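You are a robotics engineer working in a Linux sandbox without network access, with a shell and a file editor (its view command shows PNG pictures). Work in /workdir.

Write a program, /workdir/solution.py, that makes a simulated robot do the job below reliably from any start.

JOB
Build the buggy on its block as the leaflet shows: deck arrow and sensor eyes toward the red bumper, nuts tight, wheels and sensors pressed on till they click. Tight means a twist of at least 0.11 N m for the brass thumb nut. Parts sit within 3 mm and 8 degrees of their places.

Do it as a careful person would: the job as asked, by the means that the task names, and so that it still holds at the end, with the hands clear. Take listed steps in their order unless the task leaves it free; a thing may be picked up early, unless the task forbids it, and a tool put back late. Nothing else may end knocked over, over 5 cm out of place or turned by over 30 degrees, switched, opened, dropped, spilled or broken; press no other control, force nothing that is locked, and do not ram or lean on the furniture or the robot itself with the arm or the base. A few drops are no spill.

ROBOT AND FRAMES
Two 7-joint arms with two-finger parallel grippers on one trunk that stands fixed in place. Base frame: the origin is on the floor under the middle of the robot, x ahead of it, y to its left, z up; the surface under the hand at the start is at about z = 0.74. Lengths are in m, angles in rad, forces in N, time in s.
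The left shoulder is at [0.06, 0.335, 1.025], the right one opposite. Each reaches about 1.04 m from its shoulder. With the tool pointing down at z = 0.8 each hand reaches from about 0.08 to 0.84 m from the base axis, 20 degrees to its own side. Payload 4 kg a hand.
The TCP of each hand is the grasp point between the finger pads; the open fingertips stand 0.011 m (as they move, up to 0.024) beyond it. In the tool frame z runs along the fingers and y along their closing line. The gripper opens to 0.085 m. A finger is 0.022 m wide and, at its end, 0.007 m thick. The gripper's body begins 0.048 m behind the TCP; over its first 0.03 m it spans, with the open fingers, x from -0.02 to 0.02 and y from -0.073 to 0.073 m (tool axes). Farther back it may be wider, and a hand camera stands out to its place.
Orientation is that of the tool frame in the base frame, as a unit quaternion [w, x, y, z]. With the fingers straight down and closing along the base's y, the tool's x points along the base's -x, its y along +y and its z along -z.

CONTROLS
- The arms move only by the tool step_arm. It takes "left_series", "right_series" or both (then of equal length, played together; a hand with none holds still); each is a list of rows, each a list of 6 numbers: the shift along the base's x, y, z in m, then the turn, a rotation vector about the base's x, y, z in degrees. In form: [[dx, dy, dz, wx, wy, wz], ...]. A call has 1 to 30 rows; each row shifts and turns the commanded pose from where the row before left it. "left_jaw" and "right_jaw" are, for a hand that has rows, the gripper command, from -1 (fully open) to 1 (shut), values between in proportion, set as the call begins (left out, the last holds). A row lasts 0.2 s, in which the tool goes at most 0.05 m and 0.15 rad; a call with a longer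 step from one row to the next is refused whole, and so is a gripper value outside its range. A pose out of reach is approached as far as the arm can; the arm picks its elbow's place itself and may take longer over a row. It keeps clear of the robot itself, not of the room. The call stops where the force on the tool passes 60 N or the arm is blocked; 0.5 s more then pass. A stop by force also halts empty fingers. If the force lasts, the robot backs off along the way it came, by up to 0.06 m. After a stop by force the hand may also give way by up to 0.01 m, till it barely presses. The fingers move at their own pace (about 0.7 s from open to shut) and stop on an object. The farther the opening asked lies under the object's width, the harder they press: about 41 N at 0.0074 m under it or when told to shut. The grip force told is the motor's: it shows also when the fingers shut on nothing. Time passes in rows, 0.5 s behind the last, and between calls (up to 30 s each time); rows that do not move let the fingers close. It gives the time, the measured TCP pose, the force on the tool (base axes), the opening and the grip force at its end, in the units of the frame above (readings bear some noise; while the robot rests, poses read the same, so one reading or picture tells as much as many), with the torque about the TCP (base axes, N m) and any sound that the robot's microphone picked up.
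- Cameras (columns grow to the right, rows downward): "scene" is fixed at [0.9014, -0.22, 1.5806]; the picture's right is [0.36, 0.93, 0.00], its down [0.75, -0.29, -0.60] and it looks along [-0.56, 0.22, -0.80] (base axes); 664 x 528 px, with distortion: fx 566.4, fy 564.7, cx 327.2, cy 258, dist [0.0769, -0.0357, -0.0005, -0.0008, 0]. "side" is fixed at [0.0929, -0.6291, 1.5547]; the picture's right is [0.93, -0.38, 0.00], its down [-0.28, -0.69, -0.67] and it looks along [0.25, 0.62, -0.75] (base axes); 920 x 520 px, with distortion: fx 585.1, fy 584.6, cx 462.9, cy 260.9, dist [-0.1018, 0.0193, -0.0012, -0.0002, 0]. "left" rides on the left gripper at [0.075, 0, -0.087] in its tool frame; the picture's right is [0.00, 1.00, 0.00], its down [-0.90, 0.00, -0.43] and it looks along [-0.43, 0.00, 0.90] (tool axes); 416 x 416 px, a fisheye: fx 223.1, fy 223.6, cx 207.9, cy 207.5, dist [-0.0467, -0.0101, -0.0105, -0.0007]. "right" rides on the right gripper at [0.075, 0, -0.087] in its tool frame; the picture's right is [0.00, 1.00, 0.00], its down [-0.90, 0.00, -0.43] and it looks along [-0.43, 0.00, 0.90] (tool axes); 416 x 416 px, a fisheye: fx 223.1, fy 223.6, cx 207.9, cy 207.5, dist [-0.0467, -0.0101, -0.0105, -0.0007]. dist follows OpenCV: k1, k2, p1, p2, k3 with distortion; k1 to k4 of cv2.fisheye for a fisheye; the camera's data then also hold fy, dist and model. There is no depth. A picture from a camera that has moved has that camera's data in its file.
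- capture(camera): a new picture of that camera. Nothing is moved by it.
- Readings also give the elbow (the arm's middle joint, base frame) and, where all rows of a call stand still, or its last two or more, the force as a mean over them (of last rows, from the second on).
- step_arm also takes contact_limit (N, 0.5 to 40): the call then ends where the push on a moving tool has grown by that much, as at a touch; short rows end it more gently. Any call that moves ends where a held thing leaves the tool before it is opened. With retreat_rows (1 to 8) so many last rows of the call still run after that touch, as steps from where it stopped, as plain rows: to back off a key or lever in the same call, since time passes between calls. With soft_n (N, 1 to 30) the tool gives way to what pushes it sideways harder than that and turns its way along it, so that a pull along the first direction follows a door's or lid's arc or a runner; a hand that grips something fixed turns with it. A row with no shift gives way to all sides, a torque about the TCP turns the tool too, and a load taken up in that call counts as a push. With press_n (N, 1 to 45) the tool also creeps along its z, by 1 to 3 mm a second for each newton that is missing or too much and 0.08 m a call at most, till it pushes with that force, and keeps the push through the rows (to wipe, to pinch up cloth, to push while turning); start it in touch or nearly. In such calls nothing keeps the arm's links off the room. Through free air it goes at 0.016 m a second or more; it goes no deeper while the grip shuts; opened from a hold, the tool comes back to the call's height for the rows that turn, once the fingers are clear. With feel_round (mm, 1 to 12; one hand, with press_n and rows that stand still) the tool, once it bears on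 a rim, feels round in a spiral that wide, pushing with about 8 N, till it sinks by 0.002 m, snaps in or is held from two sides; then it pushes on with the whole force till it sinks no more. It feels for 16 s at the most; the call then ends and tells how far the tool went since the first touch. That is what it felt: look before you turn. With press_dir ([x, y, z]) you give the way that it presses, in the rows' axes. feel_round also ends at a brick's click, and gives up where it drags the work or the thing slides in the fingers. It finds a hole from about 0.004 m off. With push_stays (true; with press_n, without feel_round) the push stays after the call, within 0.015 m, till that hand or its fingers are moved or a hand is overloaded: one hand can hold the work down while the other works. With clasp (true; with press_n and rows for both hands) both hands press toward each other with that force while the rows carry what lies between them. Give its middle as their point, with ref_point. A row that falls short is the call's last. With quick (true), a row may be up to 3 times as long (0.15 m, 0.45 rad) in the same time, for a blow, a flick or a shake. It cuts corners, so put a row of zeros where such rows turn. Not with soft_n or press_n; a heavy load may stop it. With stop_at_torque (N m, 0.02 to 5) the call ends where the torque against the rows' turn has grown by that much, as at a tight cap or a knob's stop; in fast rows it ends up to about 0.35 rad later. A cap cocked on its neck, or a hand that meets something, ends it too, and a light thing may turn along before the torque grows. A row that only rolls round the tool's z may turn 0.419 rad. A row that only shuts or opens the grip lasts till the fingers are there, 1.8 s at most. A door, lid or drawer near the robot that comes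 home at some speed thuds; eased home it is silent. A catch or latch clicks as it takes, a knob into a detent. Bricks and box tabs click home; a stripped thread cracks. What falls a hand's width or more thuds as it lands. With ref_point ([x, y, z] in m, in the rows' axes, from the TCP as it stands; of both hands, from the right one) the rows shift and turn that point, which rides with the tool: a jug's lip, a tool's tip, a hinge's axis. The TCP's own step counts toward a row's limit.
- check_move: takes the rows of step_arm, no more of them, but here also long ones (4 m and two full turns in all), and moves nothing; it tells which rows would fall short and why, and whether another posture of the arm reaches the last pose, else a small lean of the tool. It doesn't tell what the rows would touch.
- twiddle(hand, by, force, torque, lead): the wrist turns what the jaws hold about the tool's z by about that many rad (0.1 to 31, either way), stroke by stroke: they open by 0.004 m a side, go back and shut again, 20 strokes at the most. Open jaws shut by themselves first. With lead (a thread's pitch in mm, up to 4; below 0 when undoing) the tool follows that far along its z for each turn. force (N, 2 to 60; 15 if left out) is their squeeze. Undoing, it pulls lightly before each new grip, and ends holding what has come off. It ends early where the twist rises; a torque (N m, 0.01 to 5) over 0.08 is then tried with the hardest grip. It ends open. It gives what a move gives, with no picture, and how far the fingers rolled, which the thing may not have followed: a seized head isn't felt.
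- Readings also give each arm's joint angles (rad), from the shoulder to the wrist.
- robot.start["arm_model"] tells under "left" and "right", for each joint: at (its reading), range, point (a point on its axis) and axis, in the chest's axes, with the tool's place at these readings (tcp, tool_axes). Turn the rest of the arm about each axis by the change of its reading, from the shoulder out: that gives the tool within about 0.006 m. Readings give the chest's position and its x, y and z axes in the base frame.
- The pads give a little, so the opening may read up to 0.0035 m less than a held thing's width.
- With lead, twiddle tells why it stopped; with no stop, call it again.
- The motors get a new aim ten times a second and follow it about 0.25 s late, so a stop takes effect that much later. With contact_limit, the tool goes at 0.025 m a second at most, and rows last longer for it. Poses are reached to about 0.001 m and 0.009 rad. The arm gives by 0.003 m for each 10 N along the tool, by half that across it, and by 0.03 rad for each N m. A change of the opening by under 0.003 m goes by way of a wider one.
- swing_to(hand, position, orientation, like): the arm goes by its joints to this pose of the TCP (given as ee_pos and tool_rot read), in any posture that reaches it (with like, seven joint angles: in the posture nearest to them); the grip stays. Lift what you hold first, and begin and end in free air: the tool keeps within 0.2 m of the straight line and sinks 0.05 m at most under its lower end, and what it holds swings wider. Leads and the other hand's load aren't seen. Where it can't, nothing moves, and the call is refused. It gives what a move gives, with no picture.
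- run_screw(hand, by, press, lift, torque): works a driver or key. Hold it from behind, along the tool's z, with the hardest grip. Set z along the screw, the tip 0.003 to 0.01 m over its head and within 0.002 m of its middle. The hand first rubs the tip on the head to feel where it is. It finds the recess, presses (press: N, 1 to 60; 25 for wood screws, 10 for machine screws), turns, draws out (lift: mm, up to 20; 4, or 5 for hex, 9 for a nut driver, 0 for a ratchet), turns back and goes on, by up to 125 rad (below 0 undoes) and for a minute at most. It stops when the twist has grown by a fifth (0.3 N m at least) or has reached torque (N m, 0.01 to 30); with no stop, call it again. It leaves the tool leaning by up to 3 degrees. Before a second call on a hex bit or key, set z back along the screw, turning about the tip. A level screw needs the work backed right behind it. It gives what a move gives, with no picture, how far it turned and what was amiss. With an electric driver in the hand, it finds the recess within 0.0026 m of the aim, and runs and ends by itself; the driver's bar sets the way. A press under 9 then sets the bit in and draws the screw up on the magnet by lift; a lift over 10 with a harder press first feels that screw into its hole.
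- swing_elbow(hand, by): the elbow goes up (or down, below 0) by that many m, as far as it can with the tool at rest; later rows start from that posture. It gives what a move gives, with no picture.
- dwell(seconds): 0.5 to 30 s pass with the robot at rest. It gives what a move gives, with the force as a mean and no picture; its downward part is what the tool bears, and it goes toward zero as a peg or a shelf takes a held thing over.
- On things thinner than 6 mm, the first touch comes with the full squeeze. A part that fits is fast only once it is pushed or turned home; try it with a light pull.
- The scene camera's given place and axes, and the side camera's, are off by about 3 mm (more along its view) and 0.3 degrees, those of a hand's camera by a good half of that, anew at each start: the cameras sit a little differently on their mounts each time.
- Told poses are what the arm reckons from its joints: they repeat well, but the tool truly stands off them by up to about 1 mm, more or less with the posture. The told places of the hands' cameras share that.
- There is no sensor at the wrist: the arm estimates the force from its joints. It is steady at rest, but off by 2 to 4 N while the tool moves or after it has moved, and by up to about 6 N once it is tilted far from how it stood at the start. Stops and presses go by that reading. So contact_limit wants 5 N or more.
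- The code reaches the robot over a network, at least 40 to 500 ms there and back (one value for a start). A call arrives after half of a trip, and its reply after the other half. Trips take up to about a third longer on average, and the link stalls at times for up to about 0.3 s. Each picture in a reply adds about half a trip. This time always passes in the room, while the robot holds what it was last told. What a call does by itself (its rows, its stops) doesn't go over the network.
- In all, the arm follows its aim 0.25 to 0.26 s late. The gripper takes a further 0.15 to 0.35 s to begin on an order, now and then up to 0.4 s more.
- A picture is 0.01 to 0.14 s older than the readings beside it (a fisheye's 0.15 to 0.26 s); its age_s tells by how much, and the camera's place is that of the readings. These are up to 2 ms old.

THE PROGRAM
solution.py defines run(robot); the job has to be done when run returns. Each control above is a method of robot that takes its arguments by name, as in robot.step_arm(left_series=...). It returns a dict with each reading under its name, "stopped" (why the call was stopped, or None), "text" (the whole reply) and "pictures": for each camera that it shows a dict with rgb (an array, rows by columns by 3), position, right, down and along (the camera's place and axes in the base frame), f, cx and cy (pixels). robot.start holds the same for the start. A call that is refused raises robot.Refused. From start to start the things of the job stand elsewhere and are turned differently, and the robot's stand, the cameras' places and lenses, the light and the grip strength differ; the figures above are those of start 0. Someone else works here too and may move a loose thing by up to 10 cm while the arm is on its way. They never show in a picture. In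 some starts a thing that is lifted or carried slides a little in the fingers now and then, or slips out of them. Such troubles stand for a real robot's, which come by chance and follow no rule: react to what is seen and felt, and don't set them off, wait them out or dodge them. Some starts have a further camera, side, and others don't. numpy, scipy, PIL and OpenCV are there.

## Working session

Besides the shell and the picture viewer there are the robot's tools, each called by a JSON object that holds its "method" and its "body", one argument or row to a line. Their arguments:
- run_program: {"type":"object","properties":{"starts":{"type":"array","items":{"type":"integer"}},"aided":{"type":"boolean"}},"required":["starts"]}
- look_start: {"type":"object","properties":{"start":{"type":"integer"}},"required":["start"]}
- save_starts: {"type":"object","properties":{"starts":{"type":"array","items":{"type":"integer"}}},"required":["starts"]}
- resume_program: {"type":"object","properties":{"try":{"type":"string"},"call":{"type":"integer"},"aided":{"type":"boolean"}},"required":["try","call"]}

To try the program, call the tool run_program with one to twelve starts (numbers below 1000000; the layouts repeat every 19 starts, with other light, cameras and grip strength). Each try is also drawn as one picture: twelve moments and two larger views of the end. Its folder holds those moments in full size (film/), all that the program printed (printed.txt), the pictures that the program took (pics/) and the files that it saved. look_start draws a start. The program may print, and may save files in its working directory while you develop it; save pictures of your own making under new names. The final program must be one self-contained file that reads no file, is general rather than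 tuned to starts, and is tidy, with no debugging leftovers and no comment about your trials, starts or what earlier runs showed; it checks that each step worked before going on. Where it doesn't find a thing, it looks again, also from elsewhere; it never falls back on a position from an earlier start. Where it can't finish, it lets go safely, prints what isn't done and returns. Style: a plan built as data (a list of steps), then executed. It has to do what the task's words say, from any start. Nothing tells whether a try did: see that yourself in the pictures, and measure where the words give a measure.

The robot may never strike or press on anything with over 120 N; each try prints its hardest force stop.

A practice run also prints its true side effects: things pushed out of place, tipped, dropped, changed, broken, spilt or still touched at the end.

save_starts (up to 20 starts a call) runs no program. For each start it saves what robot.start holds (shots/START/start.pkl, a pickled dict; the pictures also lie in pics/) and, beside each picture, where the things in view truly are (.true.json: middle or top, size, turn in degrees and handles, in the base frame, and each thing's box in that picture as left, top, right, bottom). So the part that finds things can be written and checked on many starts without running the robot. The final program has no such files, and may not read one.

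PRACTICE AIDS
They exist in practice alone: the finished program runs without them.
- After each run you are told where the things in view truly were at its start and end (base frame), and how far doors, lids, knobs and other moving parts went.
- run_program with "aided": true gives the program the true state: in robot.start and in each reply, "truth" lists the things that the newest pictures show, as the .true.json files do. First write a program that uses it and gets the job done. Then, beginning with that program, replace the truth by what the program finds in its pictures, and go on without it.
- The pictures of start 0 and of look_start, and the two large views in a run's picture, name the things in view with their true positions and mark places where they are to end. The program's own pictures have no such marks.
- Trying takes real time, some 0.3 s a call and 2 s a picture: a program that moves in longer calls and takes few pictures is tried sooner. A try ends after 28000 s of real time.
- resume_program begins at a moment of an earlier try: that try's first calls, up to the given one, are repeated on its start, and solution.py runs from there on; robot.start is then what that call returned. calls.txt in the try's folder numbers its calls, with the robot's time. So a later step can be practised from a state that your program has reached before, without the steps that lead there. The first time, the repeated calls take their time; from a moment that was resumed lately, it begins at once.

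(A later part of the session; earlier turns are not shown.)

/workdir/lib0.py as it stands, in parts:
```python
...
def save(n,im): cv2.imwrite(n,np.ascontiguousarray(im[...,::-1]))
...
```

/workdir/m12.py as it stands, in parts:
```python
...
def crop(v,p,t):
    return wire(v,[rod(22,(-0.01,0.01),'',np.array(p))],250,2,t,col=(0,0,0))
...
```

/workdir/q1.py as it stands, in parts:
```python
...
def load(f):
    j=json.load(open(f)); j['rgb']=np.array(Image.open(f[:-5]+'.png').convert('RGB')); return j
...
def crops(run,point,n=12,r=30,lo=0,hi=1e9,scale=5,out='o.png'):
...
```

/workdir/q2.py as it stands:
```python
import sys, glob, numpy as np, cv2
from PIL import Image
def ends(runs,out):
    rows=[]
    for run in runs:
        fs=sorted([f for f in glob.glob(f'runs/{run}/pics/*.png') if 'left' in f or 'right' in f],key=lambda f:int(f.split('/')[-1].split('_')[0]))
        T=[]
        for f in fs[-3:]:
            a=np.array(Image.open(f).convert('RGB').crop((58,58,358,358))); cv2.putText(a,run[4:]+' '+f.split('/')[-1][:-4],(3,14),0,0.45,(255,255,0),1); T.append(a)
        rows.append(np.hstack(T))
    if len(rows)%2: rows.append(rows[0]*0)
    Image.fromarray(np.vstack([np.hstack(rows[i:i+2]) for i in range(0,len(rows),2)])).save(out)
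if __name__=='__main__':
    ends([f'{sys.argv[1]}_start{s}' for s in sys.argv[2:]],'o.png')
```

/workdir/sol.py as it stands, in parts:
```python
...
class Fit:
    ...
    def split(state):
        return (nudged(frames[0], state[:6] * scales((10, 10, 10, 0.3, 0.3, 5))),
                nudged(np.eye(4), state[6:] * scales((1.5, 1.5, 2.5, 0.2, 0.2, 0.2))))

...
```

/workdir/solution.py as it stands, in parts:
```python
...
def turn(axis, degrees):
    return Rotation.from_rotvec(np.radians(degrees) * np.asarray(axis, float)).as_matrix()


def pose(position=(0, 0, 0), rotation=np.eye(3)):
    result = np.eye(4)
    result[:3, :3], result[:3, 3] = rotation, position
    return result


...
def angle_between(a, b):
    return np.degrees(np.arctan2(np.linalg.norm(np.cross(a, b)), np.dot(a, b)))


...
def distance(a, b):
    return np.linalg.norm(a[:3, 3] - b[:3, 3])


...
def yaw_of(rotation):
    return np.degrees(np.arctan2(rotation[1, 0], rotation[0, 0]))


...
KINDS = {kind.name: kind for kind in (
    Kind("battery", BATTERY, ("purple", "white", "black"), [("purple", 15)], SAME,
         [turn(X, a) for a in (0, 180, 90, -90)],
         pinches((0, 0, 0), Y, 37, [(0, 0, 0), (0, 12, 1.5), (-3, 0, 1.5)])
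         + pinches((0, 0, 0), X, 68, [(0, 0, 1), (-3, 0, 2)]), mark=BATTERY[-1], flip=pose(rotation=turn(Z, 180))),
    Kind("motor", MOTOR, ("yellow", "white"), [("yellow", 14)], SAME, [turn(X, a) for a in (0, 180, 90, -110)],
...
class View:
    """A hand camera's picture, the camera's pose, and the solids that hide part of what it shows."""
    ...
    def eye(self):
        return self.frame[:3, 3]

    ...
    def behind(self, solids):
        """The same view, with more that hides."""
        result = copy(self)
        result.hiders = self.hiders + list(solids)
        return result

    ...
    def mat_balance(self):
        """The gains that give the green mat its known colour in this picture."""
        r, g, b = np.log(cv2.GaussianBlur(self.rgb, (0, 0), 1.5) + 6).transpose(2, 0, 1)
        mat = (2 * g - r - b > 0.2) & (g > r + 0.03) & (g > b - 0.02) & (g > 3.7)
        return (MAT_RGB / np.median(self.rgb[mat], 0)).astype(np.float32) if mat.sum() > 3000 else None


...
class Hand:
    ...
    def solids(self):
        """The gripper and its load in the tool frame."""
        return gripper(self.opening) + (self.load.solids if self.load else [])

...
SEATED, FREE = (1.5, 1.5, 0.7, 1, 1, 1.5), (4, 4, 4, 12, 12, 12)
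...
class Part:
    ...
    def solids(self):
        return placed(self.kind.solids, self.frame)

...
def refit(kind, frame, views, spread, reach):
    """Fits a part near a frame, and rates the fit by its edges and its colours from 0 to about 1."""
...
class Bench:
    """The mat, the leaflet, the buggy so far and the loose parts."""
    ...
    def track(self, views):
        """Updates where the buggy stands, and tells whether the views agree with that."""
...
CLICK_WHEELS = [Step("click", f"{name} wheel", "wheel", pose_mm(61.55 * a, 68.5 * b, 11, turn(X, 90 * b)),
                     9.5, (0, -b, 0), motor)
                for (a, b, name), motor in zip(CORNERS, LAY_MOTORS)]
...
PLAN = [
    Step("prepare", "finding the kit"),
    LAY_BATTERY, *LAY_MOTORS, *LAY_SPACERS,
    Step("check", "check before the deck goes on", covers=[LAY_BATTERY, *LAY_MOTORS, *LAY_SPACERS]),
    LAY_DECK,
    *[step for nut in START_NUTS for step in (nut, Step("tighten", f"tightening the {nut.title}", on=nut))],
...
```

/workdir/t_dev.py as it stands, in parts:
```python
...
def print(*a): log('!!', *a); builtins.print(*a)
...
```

```bash
cd /workdir && md5sum solution.py runs/025_start116/solution.py && python q2.py 025 116 117 118 119 120 121 122 130 && for d in runs/025_*; do echo $d: $(cat $d/printed.txt | tr '\n' '|' | cut -c1-200); done
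```

```text
3deba6f19ac6f57a1b6b7f5929c86174  solution.py
3deba6f19ac6f57a1b6b7f5929c86174  runs/025_start116/solution.py
runs/025_start116: rear left wheel: the rear left wheel doesn't go into its place|The buggy is built.|
runs/025_start117: The buggy is built.|
runs/025_start118: The buggy is built.|
runs/025_start119: rear left spacer: the spacer isn't where it was|The buggy is built.|
runs/025_start120: sonar: the left arm can't get there|sonar: the left arm can't get there|The buggy is built.|
runs/025_start121: The buggy is built.|
runs/025_start122: The buggy is built.|
runs/025_start130: rear right motor: the motor isn't where it was|The buggy is built.|
```

View /workdir/o.png

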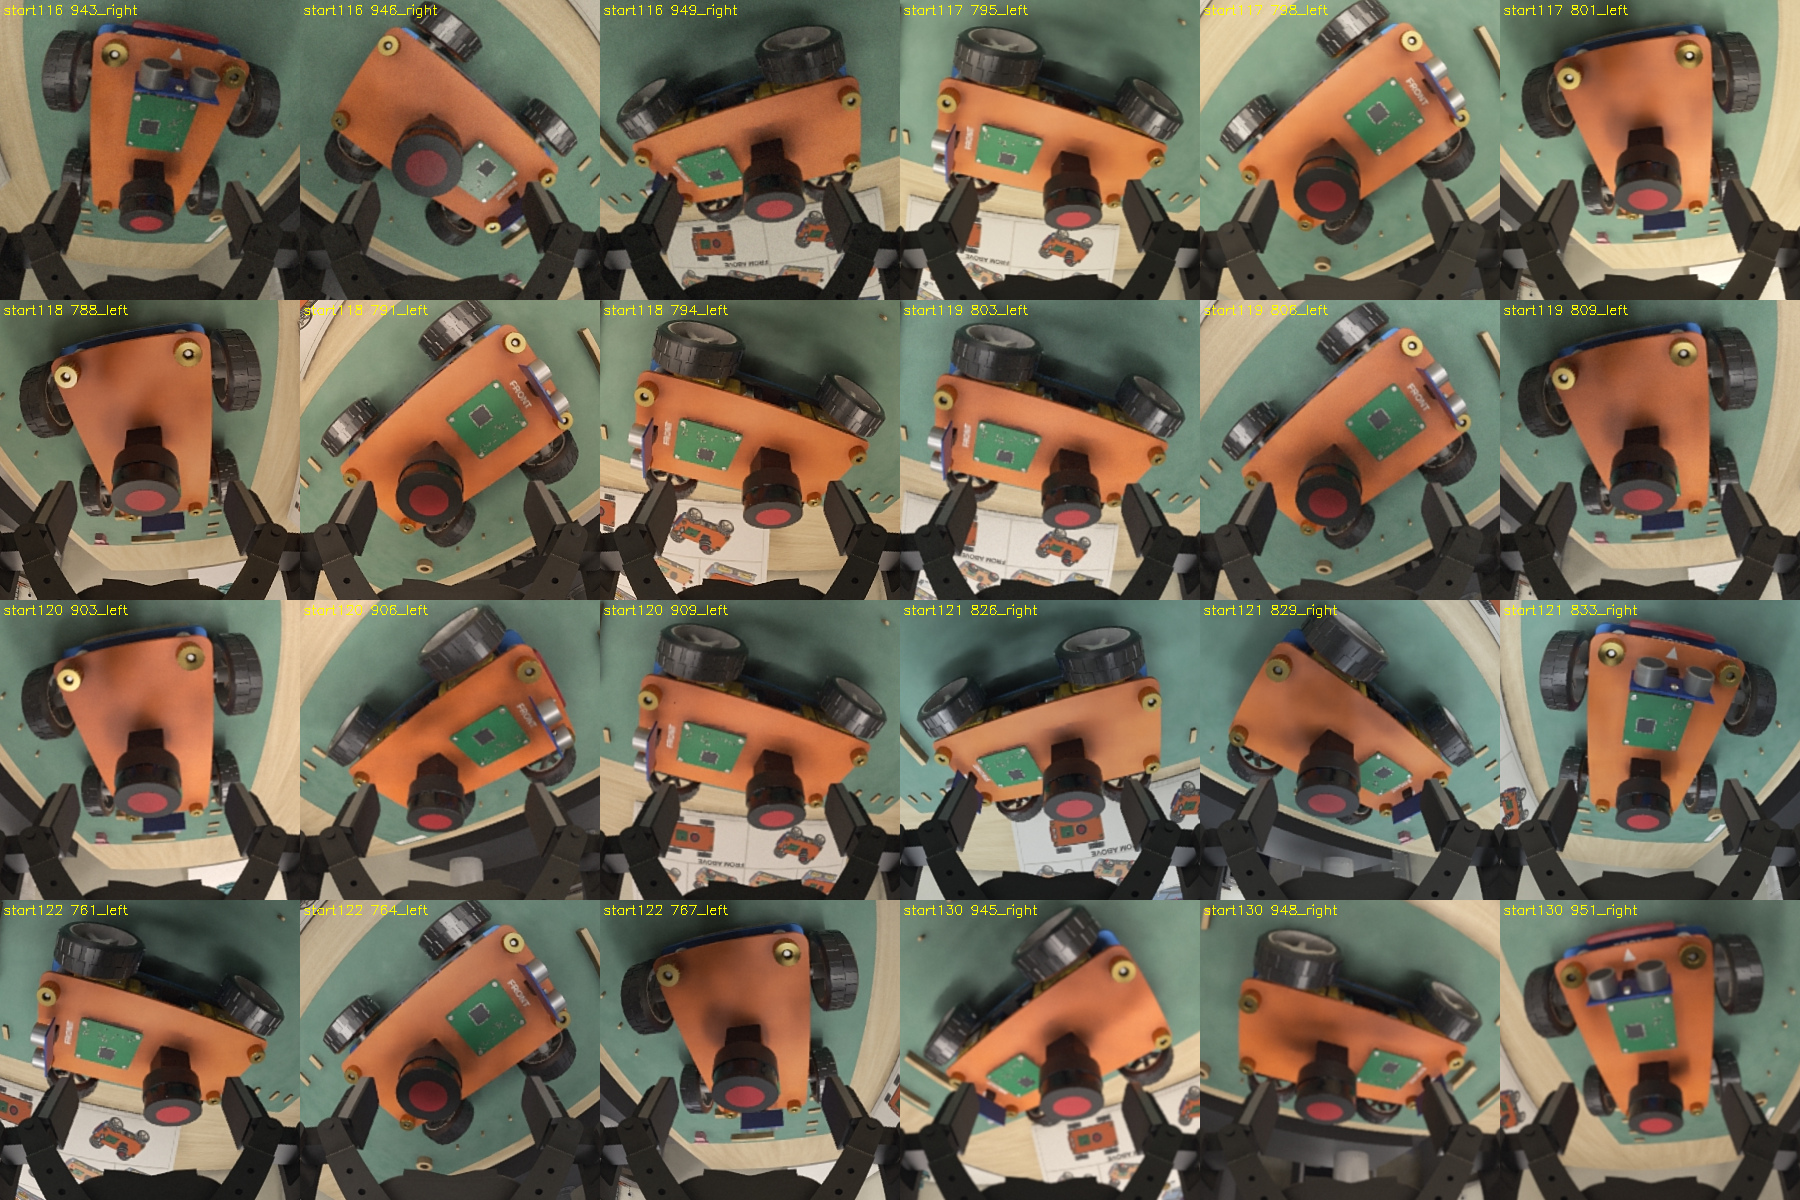

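```bash
cd /workdir && cat > q4.py <<'P'
import glob, json, numpy as np
from solution import *
from q1 import load, crops
def V(run,k):
    f=glob.glob(f'runs/{run}/pics/{k:03d}_*.json')[0]; j=load(f)
    for n in ('position','right','down','along','dist'): j[n]=np.array(j[n])
    v=View(j,np.eye(4),[]); b=v.mat_balance(); v.balance=b if b is not None else np.ones(3,np.float32); return v
run='024_start113'
views=[V(run,k) for k in (799,892,895,898)]
b=Bench(pose((0.484,-0.071,0.775),turn(Z,-90)))
for st in PLAN:
    if st.kind: b.mounted[st]=Part(KINDS[st.kind],st.seat)
print('track',b.track(views),np.round(b.chassis[:3,3],4),round(yaw_of(b.chassis),2))
for st in CLICK_WHEELS:
    seat=b.seat(st); vs=[v.behind(b.solids(b.mounted[st])) for v in views]
    out=[]
    for yaw in (-8,0,8):
        s=seat.copy(); s[:3,:3]=turn(Z,yaw)@seat[:3,:3]
        f,r=refit(KINDS['wheel'],s,vs,FREE,8); f,r=refit(KINDS['wheel'],f,vs,FREE,4)
        out.append(f'{angle_between(f[:3,2],seat[:3,2]):.1f}deg {distance(f,seat)*1000:.1f}mm r{r:.2f}')
    print(st.title,np.round(seat[:3,3],3),out)
crops('025_start130',[0.335,-0.245,0.753],n=12,r=40,scale=3,lo=640,hi=790)
P
python q4.py; grep -n twiddle runs/025_start130/calls.txt | tr '\n' ';'; echo; grep -c . runs/025_start130/calls.txt
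```

```text
track False [ 0.484 -0.071  0.775] -90.0
front left wheel [ 0.552 -0.133  0.786] ['4.5deg 3.8mm r0.36', '4.9deg 3.6mm r0.37', '4.6deg 3.7mm r0.37']
front right wheel [ 0.416 -0.133  0.786] ['3.8deg 3.8mm r0.54', '3.8deg 3.8mm r0.54', '3.8deg 3.9mm r0.55']
rear left wheel [ 0.552 -0.009  0.786] ['11.8deg 7.2mm r0.39', '3.9deg 2.7mm r0.43', '4.0deg 2.8mm r0.43']
rear right wheel [ 0.416 -0.009  0.786] ['0.2deg 3.1mm r0.53', '0.2deg 3.1mm r0.53', '0.1deg 3.1mm r0.53']
481:481 883.1 s twiddle;519:519 1019.0 s twiddle;557:557 1158.3 s twiddle;695:695 1439.9 s twiddle;
895
```

View /workdir/runs/025_start130/film.png

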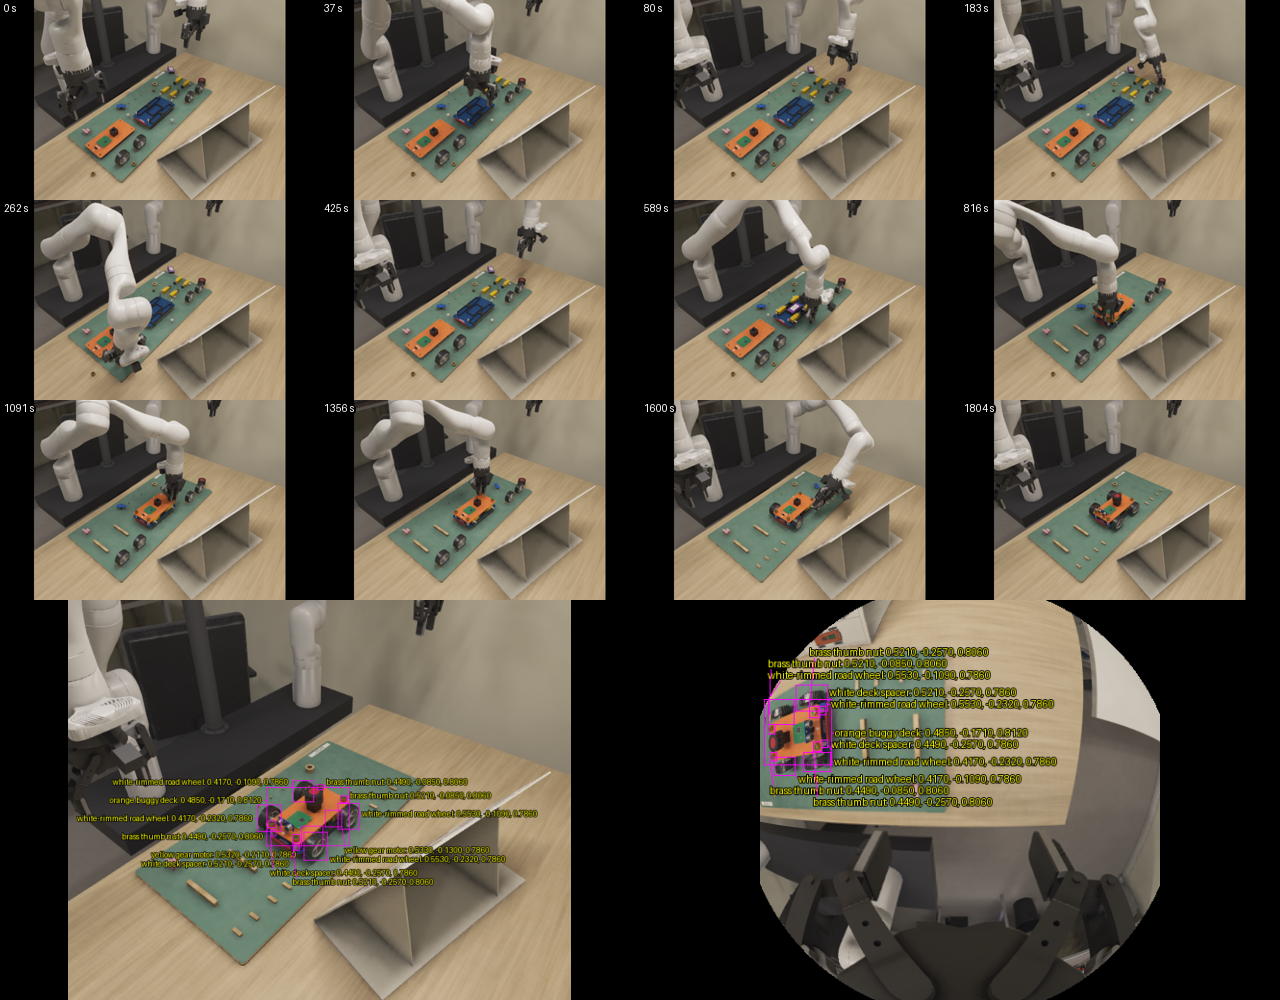

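{"method": "run_program", "body": {
  "starts": [123,124,125,126,127,132]
}}

```text
start 123: the program ran to its end; ended at 1778 s after 814 calls; force stops 0; side effects: none; picture: runs/026_start123/film.png
truly, at the start (base frame, m): purple drive battery middle [0.334, 0.107, 0.757], turned 70.0 degrees; yellow gear motor middle [0.461, 0.01, 0.759], turned 90.0 degrees; white deck spacer middle [0.39, 0.131, 0.759], turned -137.0 degrees; yellow gear motor middle [0.528, 0.01, 0.759], turned 90.0 degrees; white deck spacer middle [0.412, 0.016, 0.759], turned 46.0 degrees; yellow gear motor middle [0.461, 0.115, 0.759], turned -90.0 degrees; white deck spacer middle [0.379, -0.342, 0.759], turned 11.0 degrees; yellow gear motor middle [0.528, 0.115, 0.759], turned -90.0 degrees; white deck spacer middle [0.348, -0.221, 0.759], turned 21.0 degrees; orange buggy deck middle [0.49, -0.402, 0.776], turned -90.0 degrees; white-rimmed road wheel middle [0.611, 0.017, 0.778], turned -90.0 degrees; white-rimmed road wheel middle [0.611, 0.112, 0.778], turned -90.0 degrees; white-rimmed road wheel middle [0.612, -0.353, 0.778], turned -90.0 degrees; white-rimmed road wheel middle [0.612, -0.448, 0.778], turned -90.0 degrees; brass thumb nut middle [0.702, -0.244, 0.745], turned -70.0 degrees; brass thumb nut middle [0.316, -0.507, 0.745], turned -51.0 degrees
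truly, at the end (base frame, m): purple drive battery middle [0.535, -0.17, 0.784], turned -90.0 degrees; yellow gear motor middle [0.487, -0.209, 0.786], turned 89.0 degrees; white deck spacer middle [0.5, -0.084, 0.786], turned -108.0 degrees; yellow gear motor middle [0.583, -0.21, 0.786], turned 90.0 degrees; white deck spacer middle [0.572, -0.084, 0.786], turned 92.0 degrees; yellow gear motor middle [0.487, -0.129, 0.786], turned -90.0 degrees; white deck spacer middle [0.571, -0.256, 0.786], turned 88.0 degrees; yellow gear motor middle [0.583, -0.129, 0.786], turned -90.0 degrees; white deck spacer middle [0.499, -0.255, 0.786], turned 98.0 degrees; orange buggy deck middle [0.536, -0.17, 0.812], turned -90.0 degrees; white-rimmed road wheel middle [0.603, -0.108, 0.786], turned 91.0 degrees; white-rimmed road wheel middle [0.467, -0.108, 0.786], turned -90.0 degrees; white-rimmed road wheel middle [0.603, -0.231, 0.786], turned 89.0 degrees; white-rimmed road wheel middle [0.467, -0.231, 0.786], turned -91.0 degrees; brass thumb nut middle [0.499, -0.255, 0.806], turned -77.0 degrees; brass thumb nut middle [0.572, -0.084, 0.806], turned -48.0 degrees
The buggy is built.

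start 124: the program ran to its end; ended at 2149 s after 900 calls; force stops 0; side effects: none; picture: runs/026_start124/film.png
truly, at the start (base frame, m): purple drive battery middle [0.682, 0.229, 0.755], turned -110.0 degrees; yellow gear motor middle [0.461, 0.059, 0.759], turned 90.0 degrees; white deck spacer middle [0.294, -0.243, 0.751], turned 180.0 degrees; yellow gear motor middle [0.528, 0.059, 0.759], turned 90.0 degrees; white deck spacer middle [0.69, -0.105, 0.751], turned 95.0 degrees; yellow gear motor middle [0.461, 0.165, 0.759], turned -90.0 degrees; white deck spacer middle [0.572, 0.154, 0.759], turned 65.0 degrees; yellow gear motor middle [0.528, 0.165, 0.759], turned -90.0 degrees; white deck spacer middle [0.337, -0.07, 0.759], turned 142.0 degrees; orange buggy deck middle [0.49, -0.352, 0.776], turned -90.0 degrees; white-rimmed road wheel middle [0.612, 0.066, 0.778], turned -90.0 degrees; white-rimmed road wheel middle [0.612, 0.161, 0.778], turned -90.0 degrees; white-rimmed road wheel middle [0.612, -0.304, 0.778], turned -90.0 degrees; white-rimmed road wheel middle [0.612, -0.399, 0.778], turned -90.0 degrees; brass thumb nut middle [0.472, -0.071, 0.753], turned 158.0 degrees; brass thumb nut middle [0.687, -0.053, 0.745], turned 65.0 degrees
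truly, at the end (base frame, m): purple drive battery middle [0.534, -0.119, 0.784], turned -89.0 degrees; yellow gear motor middle [0.486, -0.158, 0.786], turned 90.0 degrees; white deck spacer middle [0.499, -0.204, 0.786], turned -104.0 degrees; yellow gear motor middle [0.582, -0.159, 0.786], turned 91.0 degrees; white deck spacer middle [0.57, -0.205, 0.786], turned 21.0 degrees; yellow gear motor middle [0.487, -0.079, 0.786], turned -89.0 degrees; white deck spacer middle [0.57, -0.033, 0.786], turned -24.0 degrees; yellow gear motor middle [0.582, -0.078, 0.786], turned -90.0 degrees; white deck spacer middle [0.499, -0.033, 0.786], turned 113.0 degrees; orange buggy deck middle [0.535, -0.119, 0.812], turned -90.0 degrees; white-rimmed road wheel middle [0.602, -0.056, 0.786], turned 90.0 degrees; white-rimmed road wheel middle [0.466, -0.058, 0.786], turned -89.0 degrees; white-rimmed road wheel middle [0.602, -0.18, 0.786], turned 90.0 degrees; white-rimmed road wheel middle [0.466, -0.18, 0.786], turned -90.0 degrees; brass thumb nut middle [0.498, -0.033, 0.806], turned 156.0 degrees; brass thumb nut middle [0.57, -0.033, 0.806], turned 115.0 degrees
front left wheel: no hand can hold the buggy down
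front left wheel: the right arm can't get there
front left wheel: the right arm can't get there
front left wheel: the right arm can't get there
front left wheel: no hand can hold the buggy down
front left wheel: no hand can hold the buggy down
The buggy is built.

start 125: the program ran to its end; ended at 1706 s after 750 calls; force stops 0; side effects: none; picture: runs/026_start125/film.png
truly, at the start (base frame, m): purple drive battery middle [0.295, 0.298, 0.749], turned -64.0 degrees; yellow gear motor middle [0.361, 0.06, 0.759], turned 90.0 degrees; white deck spacer middle [0.49, 0.215, 0.759], turned -105.0 degrees; yellow gear motor middle [0.428, 0.06, 0.759], turned 90.0 degrees; white deck spacer middle [0.592, -0.023, 0.751], turned -156.0 degrees; yellow gear motor middle [0.361, 0.165, 0.759], turned -90.0 degrees; white deck spacer middle [0.205, 0.097, 0.751], turned -126.0 degrees; yellow gear motor middle [0.428, 0.165, 0.759], turned -90.0 degrees; white deck spacer middle [0.377, 0.004, 0.759], turned 77.0 degrees; orange buggy deck middle [0.39, -0.352, 0.776], turned -90.0 degrees; white-rimmed road wheel middle [0.511, 0.067, 0.778], turned -90.0 degrees; white-rimmed road wheel middle [0.511, 0.162, 0.778], turned -90.0 degrees; white-rimmed road wheel middle [0.512, -0.303, 0.778], turned -90.0 degrees; white-rimmed road wheel middle [0.512, -0.398, 0.778], turned -90.0 degrees; brass thumb nut middle [0.234, -0.282, 0.753], turned -5.0 degrees; brass thumb nut middle [0.36, -0.073, 0.753], turned -91.0 degrees
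truly, at the end (base frame, m): purple drive battery middle [0.436, -0.121, 0.784], turned -91.0 degrees; yellow gear motor middle [0.387, -0.161, 0.786], turned 89.0 degrees; white deck spacer middle [0.473, -0.036, 0.786], turned -163.0 degrees; yellow gear motor middle [0.483, -0.162, 0.786], turned 89.0 degrees; white deck spacer middle [0.471, -0.208, 0.786], turned -101.0 degrees; yellow gear motor middle [0.388, -0.08, 0.786], turned -90.0 degrees; white deck spacer middle [0.401, -0.034, 0.786], turned -156.0 degrees; yellow gear motor middle [0.484, -0.082, 0.786], turned -90.0 degrees; white deck spacer middle [0.399, -0.207, 0.786], turned 108.0 degrees; orange buggy deck middle [0.436, -0.121, 0.812], turned -91.0 degrees; white-rimmed road wheel middle [0.504, -0.06, 0.786], turned 90.0 degrees; white-rimmed road wheel middle [0.368, -0.058, 0.786], turned -90.0 degrees; white-rimmed road wheel middle [0.503, -0.184, 0.786], turned 88.0 degrees; white-rimmed road wheel middle [0.367, -0.182, 0.786], turned -91.0 degrees; brass thumb nut middle [0.473, -0.035, 0.806], turned 12.0 degrees; brass thumb nut middle [0.399, -0.207, 0.806], turned -116.0 degrees
The buggy is built.

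start 126: the program ran to its end; ended at 1713 s after 861 calls; force stops 0; side effects: none; picture: runs/026_start126/film.png
truly, at the start (base frame, m): purple drive battery middle [0.271, -0.031, 0.757], turned -87.0 degrees; yellow gear motor middle [0.411, 0.059, 0.759], turned 90.0 degrees; white deck spacer middle [0.304, 0.229, 0.751], turned -163.0 degrees; yellow gear motor middle [0.479, 0.059, 0.759], turned 90.0 degrees; white deck spacer middle [0.379, -0.047, 0.759], turned -26.0 degrees; yellow gear motor middle [0.411, 0.165, 0.759], turned -90.0 degrees; white deck spacer middle [0.529, 0.145, 0.759], turned -14.0 degrees; yellow gear motor middle [0.479, 0.165, 0.759], turned -90.0 degrees; white deck spacer middle [0.286, -0.441, 0.759], turned -57.0 degrees; orange buggy deck middle [0.44, -0.352, 0.776], turned -90.0 degrees; white-rimmed road wheel middle [0.562, 0.066, 0.778], turned -90.0 degrees; white-rimmed road wheel middle [0.562, 0.161, 0.778], turned -90.0 degrees; white-rimmed road wheel middle [0.562, -0.304, 0.778], turned -90.0 degrees; white-rimmed road wheel middle [0.562, -0.399, 0.778], turned -90.0 degrees; brass thumb nut middle [0.288, -0.287, 0.753], turned 98.0 degrees; brass thumb nut middle [0.372, -0.14, 0.753], turned -81.0 degrees
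truly, at the end (base frame, m): purple drive battery middle [0.486, -0.121, 0.784], turned -90.0 degrees; yellow gear motor middle [0.439, -0.16, 0.786], turned 90.0 degrees; white deck spacer middle [0.449, -0.035, 0.786], turned 112.0 degrees; yellow gear motor middle [0.534, -0.16, 0.786], turned 91.0 degrees; white deck spacer middle [0.523, -0.206, 0.786], turned 19.0 degrees; yellow gear motor middle [0.438, -0.08, 0.786], turned -89.0 degrees; white deck spacer middle [0.522, -0.034, 0.786], turned -79.0 degrees; yellow gear motor middle [0.533, -0.079, 0.786], turned -90.0 degrees; white deck spacer middle [0.451, -0.206, 0.786], turned 46.0 degrees; orange buggy deck middle [0.487, -0.12, 0.812], turned -89.0 degrees; white-rimmed road wheel middle [0.553, -0.057, 0.786], turned 91.0 degrees; white-rimmed road wheel middle [0.417, -0.059, 0.786], turned -89.0 degrees; white-rimmed road wheel middle [0.554, -0.181, 0.786], turned 90.0 degrees; white-rimmed road wheel middle [0.419, -0.182, 0.786], turned -90.0 degrees; brass thumb nut middle [0.521, -0.034, 0.806], turned 95.0 degrees; brass thumb nut middle [0.523, -0.206, 0.806], turned -106.0 degrees
The buggy is built.

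start 127: the program ran to its end; ended at 3081 s after 1355 calls; force stops 0; side effects: none; picture: runs/026_start127/film.png
truly, at the start (base frame, m): purple drive battery middle [0.291, 0.235, 0.755], turned -83.0 degrees; yellow gear motor middle [0.411, 0.06, 0.759], turned 90.0 degrees; white deck spacer middle [0.297, -0.303, 0.759], turned -147.0 degrees; yellow gear motor middle [0.478, 0.06, 0.759], turned 90.0 degrees; white deck spacer middle [0.353, 0.216, 0.759], turned -89.0 degrees; yellow gear motor middle [0.411, 0.165, 0.759], turned -90.0 degrees; white deck spacer middle [0.349, -0.062, 0.759], turned -84.0 degrees; yellow gear motor middle [0.478, 0.165, 0.759], turned -90.0 degrees; white deck spacer middle [0.279, -0.184, 0.759], turned 143.0 degrees; orange buggy deck middle [0.44, -0.352, 0.776], turned -90.0 degrees; white-rimmed road wheel middle [0.561, 0.067, 0.778], turned -90.0 degrees; white-rimmed road wheel middle [0.561, 0.162, 0.778], turned -90.0 degrees; white-rimmed road wheel middle [0.562, -0.303, 0.778], turned -90.0 degrees; white-rimmed road wheel middle [0.562, -0.398, 0.778], turned -90.0 degrees; brass thumb nut middle [0.248, 0.168, 0.745], turned -46.0 degrees; brass thumb nut middle [0.262, -0.023, 0.745], turned 72.0 degrees
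truly, at the end (base frame, m): purple drive battery middle [0.484, -0.12, 0.784], turned -91.0 degrees; yellow gear motor middle [0.436, -0.159, 0.786], turned 89.0 degrees; white deck spacer middle [0.45, -0.033, 0.786], turned -84.0 degrees; yellow gear motor middle [0.532, -0.16, 0.786], turned 89.0 degrees; white deck spacer middle [0.522, -0.034, 0.786], turned 16.0 degrees; yellow gear motor middle [0.437, -0.079, 0.786], turned -90.0 degrees; white deck spacer middle [0.52, -0.206, 0.786], turned 22.0 degrees; yellow gear motor middle [0.532, -0.08, 0.786], turned -91.0 degrees; white deck spacer middle [0.448, -0.205, 0.786], turned -156.0 degrees; orange buggy deck middle [0.484, -0.12, 0.812], turned -90.0 degrees; white-rimmed road wheel middle [0.553, -0.059, 0.786], turned 89.0 degrees; white-rimmed road wheel middle [0.417, -0.058, 0.786], turned -90.0 degrees; white-rimmed road wheel middle [0.551, -0.182, 0.786], turned 88.0 degrees; white-rimmed road wheel middle [0.416, -0.18, 0.786], turned -91.0 degrees; brass thumb nut middle [0.449, -0.033, 0.806], turned 84.0 degrees; brass thumb nut middle [0.519, -0.206, 0.806], turned 63.0 degrees
tightening the rear right nut: the nut isn't tight: it turns too hard, or the strokes slip, at about 0.17 N m
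sonar: the sonar doesn't go into its place
sonar: the sonar doesn't go into its place
sonar: the sonar doesn't go into its place
sonar: the sonar doesn't go into its place
sonar: the sonar doesn't go into its place
sonar: the sonar doesn't go into its place
sonar: the sonar isn't where it was
The buggy is built.

start 132: the program ran to its end; ended at 1598 s after 790 calls; force stops 0; side effects: none; picture: runs/026_start132/film.png
truly, at the start (base frame, m): purple drive battery middle [0.373, 0.297, 0.754], turned -28.0 degrees; yellow gear motor middle [0.411, 0.11, 0.759], turned 90.0 degrees; white deck spacer middle [0.656, 0.154, 0.751], turned 124.0 degrees; yellow gear motor middle [0.478, 0.11, 0.759], turned 90.0 degrees; white deck spacer middle [0.28, 0.264, 0.759], turned -122.0 degrees; yellow gear motor middle [0.411, 0.215, 0.759], turned -90.0 degrees; white deck spacer middle [0.287, -0.337, 0.759], turned -54.0 degrees; yellow gear motor middle [0.478, 0.215, 0.759], turned -90.0 degrees; white deck spacer middle [0.382, -0.062, 0.759], turned 74.0 degrees; orange buggy deck middle [0.44, -0.302, 0.776], turned -90.0 degrees; white-rimmed road wheel middle [0.561, 0.117, 0.778], turned -90.0 degrees; white-rimmed road wheel middle [0.561, 0.212, 0.778], turned -90.0 degrees; white-rimmed road wheel middle [0.562, -0.253, 0.778], turned -90.0 degrees; white-rimmed road wheel middle [0.562, -0.348, 0.778], turned -90.0 degrees; brass thumb nut middle [0.52, -0.205, 0.753], turned -57.0 degrees; brass thumb nut middle [0.591, -0.185, 0.753], turned 159.0 degrees
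truly, at the end (base frame, m): purple drive battery middle [0.485, -0.071, 0.784], turned -90.0 degrees; yellow gear motor middle [0.437, -0.111, 0.786], turned 90.0 degrees; white deck spacer middle [0.521, 0.015, 0.786], turned 78.0 degrees; yellow gear motor middle [0.532, -0.111, 0.786], turned 90.0 degrees; white deck spacer middle [0.449, 0.015, 0.786], turned 163.0 degrees; yellow gear motor middle [0.437, -0.031, 0.786], turned -89.0 degrees; white deck spacer middle [0.449, -0.157, 0.786], turned 13.0 degrees; yellow gear motor middle [0.533, -0.031, 0.786], turned -90.0 degrees; white deck spacer middle [0.521, -0.157, 0.786], turned 118.0 degrees; orange buggy deck middle [0.485, -0.071, 0.812], turned -90.0 degrees; white-rimmed road wheel middle [0.553, -0.01, 0.786], turned 90.0 degrees; white-rimmed road wheel middle [0.417, -0.009, 0.786], turned -90.0 degrees; white-rimmed road wheel middle [0.552, -0.132, 0.786], turned 89.0 degrees; white-rimmed road wheel middle [0.417, -0.132, 0.786], turned -90.0 degrees; brass thumb nut middle [0.521, -0.157, 0.806], turned 7.0 degrees; brass thumb nut middle [0.449, -0.157, 0.806], turned 165.0 degrees
battery: the battery slipped out of the fingers
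The buggy is built.
```

```bash
cd /workdir && python q2.py 026 123 124 125 126 127 132 && python - <<'P'
import glob, numpy as np, cv2
from PIL import Image
fs=sorted([f for f in glob.glob('runs/026_start127/pics/*.png') if 'left' in f or 'right' in f],key=lambda f:int(f.split('/')[-1].split('_')[0]))
print(len(fs), fs[-1])
fs=[f for f in fs if int(f.split('/')[-1].split('_')[0])>790]
print(len(fs))
pick=[fs[i] for i in np.linspace(0,len(fs)-4,40).round().astype(int)]
T=[]
for f in pick:
    a=np.array(Image.open(f).convert('RGB').crop((98,110,318,330))); cv2.putText(a,f.split('/')[-1][:-4],(3,14),0,0.45,(255,255,0),1); T.append(a)
Image.fromarray(np.vstack([np.hstack(T[i:i+8]) for i in range(0,40,8)])).save('v/o2.png')
P
grep twiddle runs/026_start127/calls.txt
```

```text
202 runs/026_start127/pics/1421_right.png
75
420 841.1 s twiddle
446 949.4 s twiddle
447 1019.3 s twiddle
448 1078.2 s twiddle
486 1226.1 s twiddle
512 1327.0 s twiddle
513 1389.0 s twiddle
514 1446.2 s twiddle
525 1475.1 s twiddle
```

View /workdir/o.png

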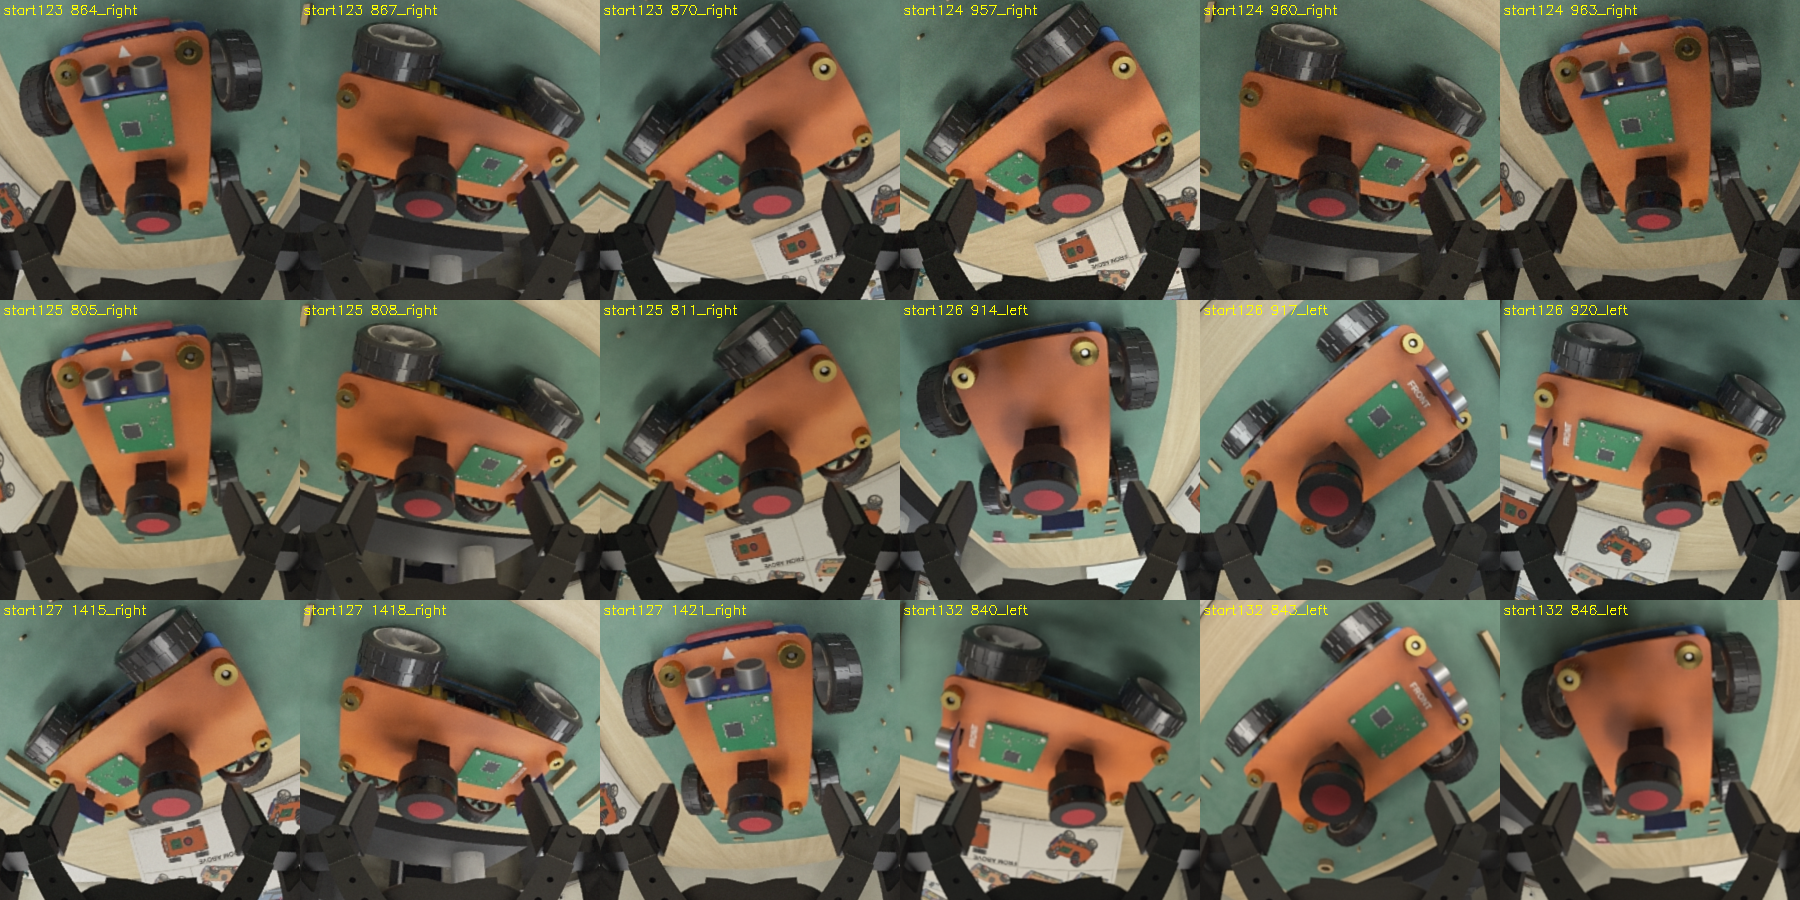

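View /workdir/v/o2.png

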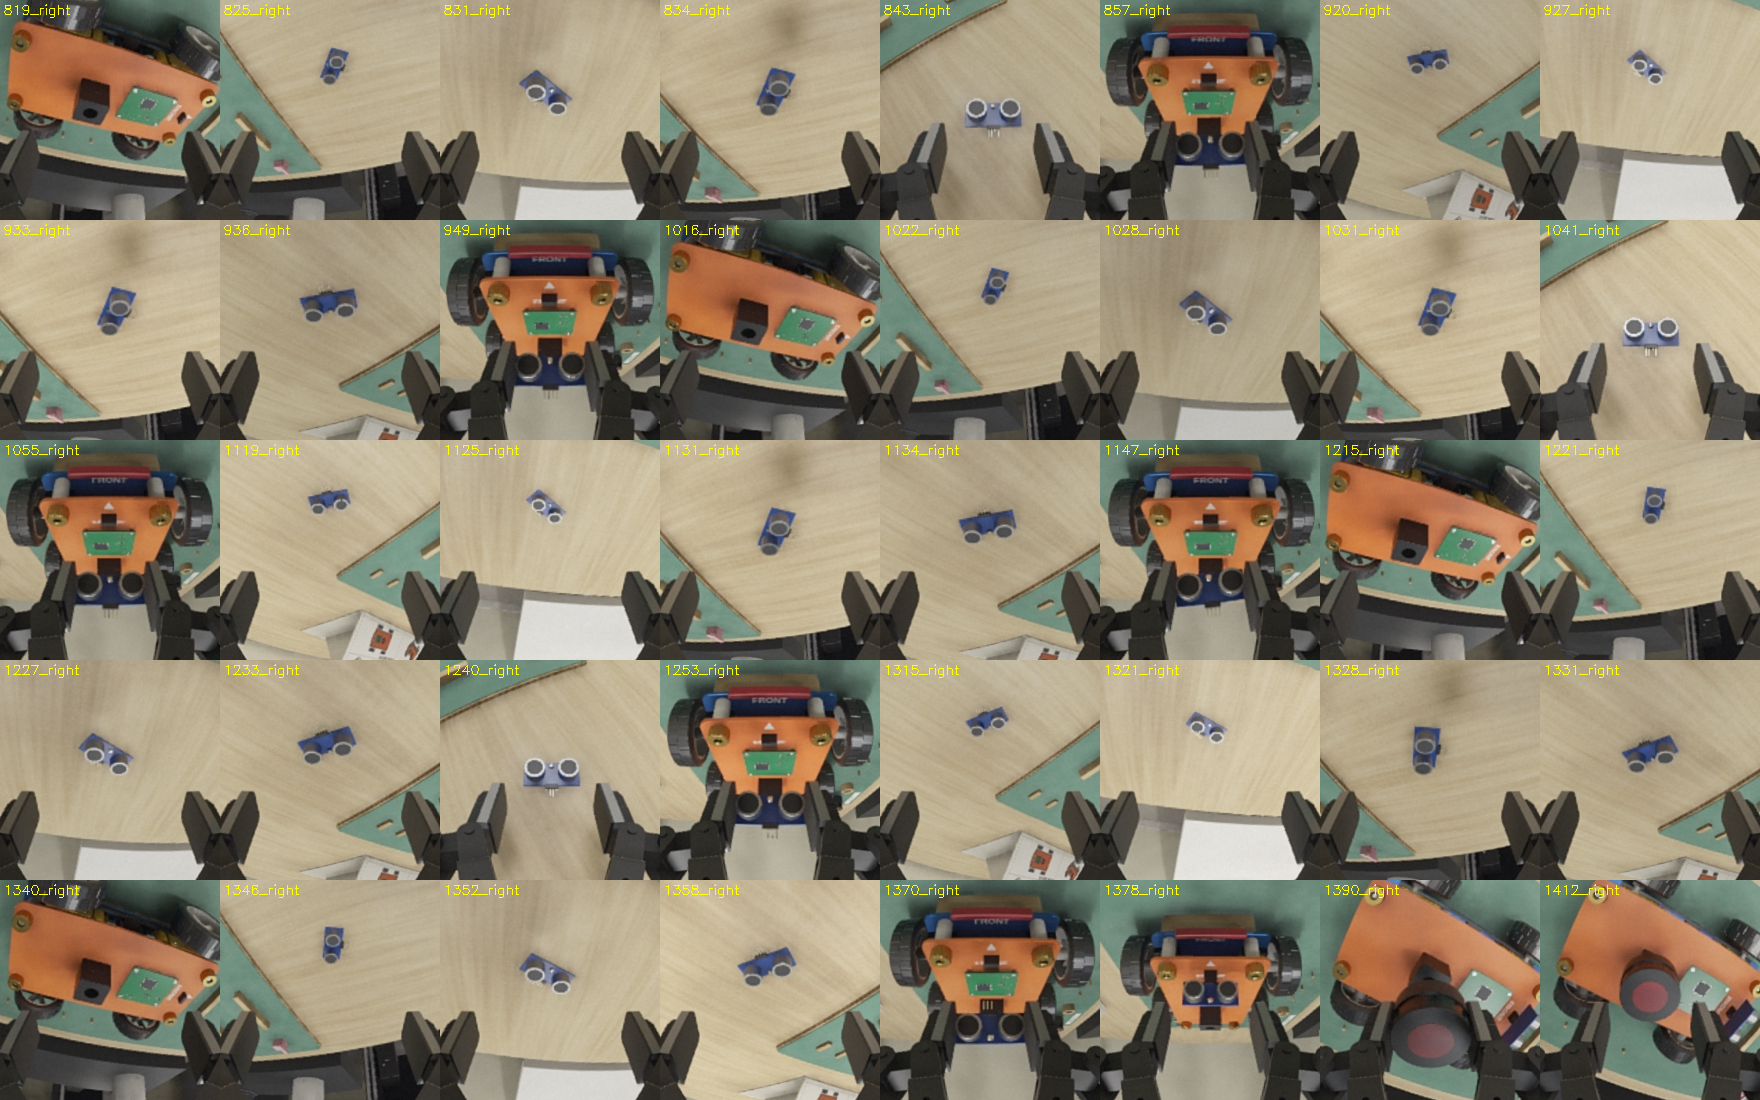

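```bash
cd /workdir && md5sum solution.py runs/026_start127/solution.py runs/025_start116/solution.py && grep -n "DEBUG\|truth\|open(\|pickle\|imwrite\|print(" solution.py; grep -n "^import\|^from" solution.py | tr '\n' ';'; echo; for d in runs/00[1-9]_* runs/01[0-3]_*; do echo "$d $(tail -1 $d/calls.txt 2>/dev/null | cut -c1-30)"; done | head -40
```

```text
3deba6f19ac6f57a1b6b7f5929c86174  solution.py
3deba6f19ac6f57a1b6b7f5929c86174  runs/026_start127/solution.py
3deba6f19ac6f57a1b6b7f5929c86174  runs/025_start116/solution.py
2001:                print(f"{step.title}: {trouble}")
2194:        print(f"Not done: {left}" if left else "The buggy is built.")
7:import re;8:from collections import Counter;9:from contextlib import contextmanager, nullcontext;10:from copy import copy;11:from dataclasses import dataclass, field;12:from functools import cached_property, lru_cache, partial;13:from itertools import product;15:import cv2;16:import numpy as np;17:from scipy.optimize import least_squares;18:from scipy.spatial import ConvexHull;19:from scipy.spatial.transform import Rotation;
runs/002_start0 16 16.7 s check_move
runs/003_start0 65 92.7 s step_arm
runs/004_start0 60 91.1 s capture
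runs/005_start0 86 148.1 s step_arm
runs/006_start2 49 88.1 s step_arm
runs/006_start4 49 101.7 s step_arm
runs/006_start5 49 81.4 s step_arm
runs/007_start0 168 374.8 s capture
runs/008_start0 309 676.6 s capture
runs/009_start0 360 1112.1 s capture
runs/010_start0 349 915.7 s capture
runs/011_start0 322 715.9 s step_arm
runs/012_start0 430 983.4 s capture
runs/013_start0 689 2008.1 s step_arm
```

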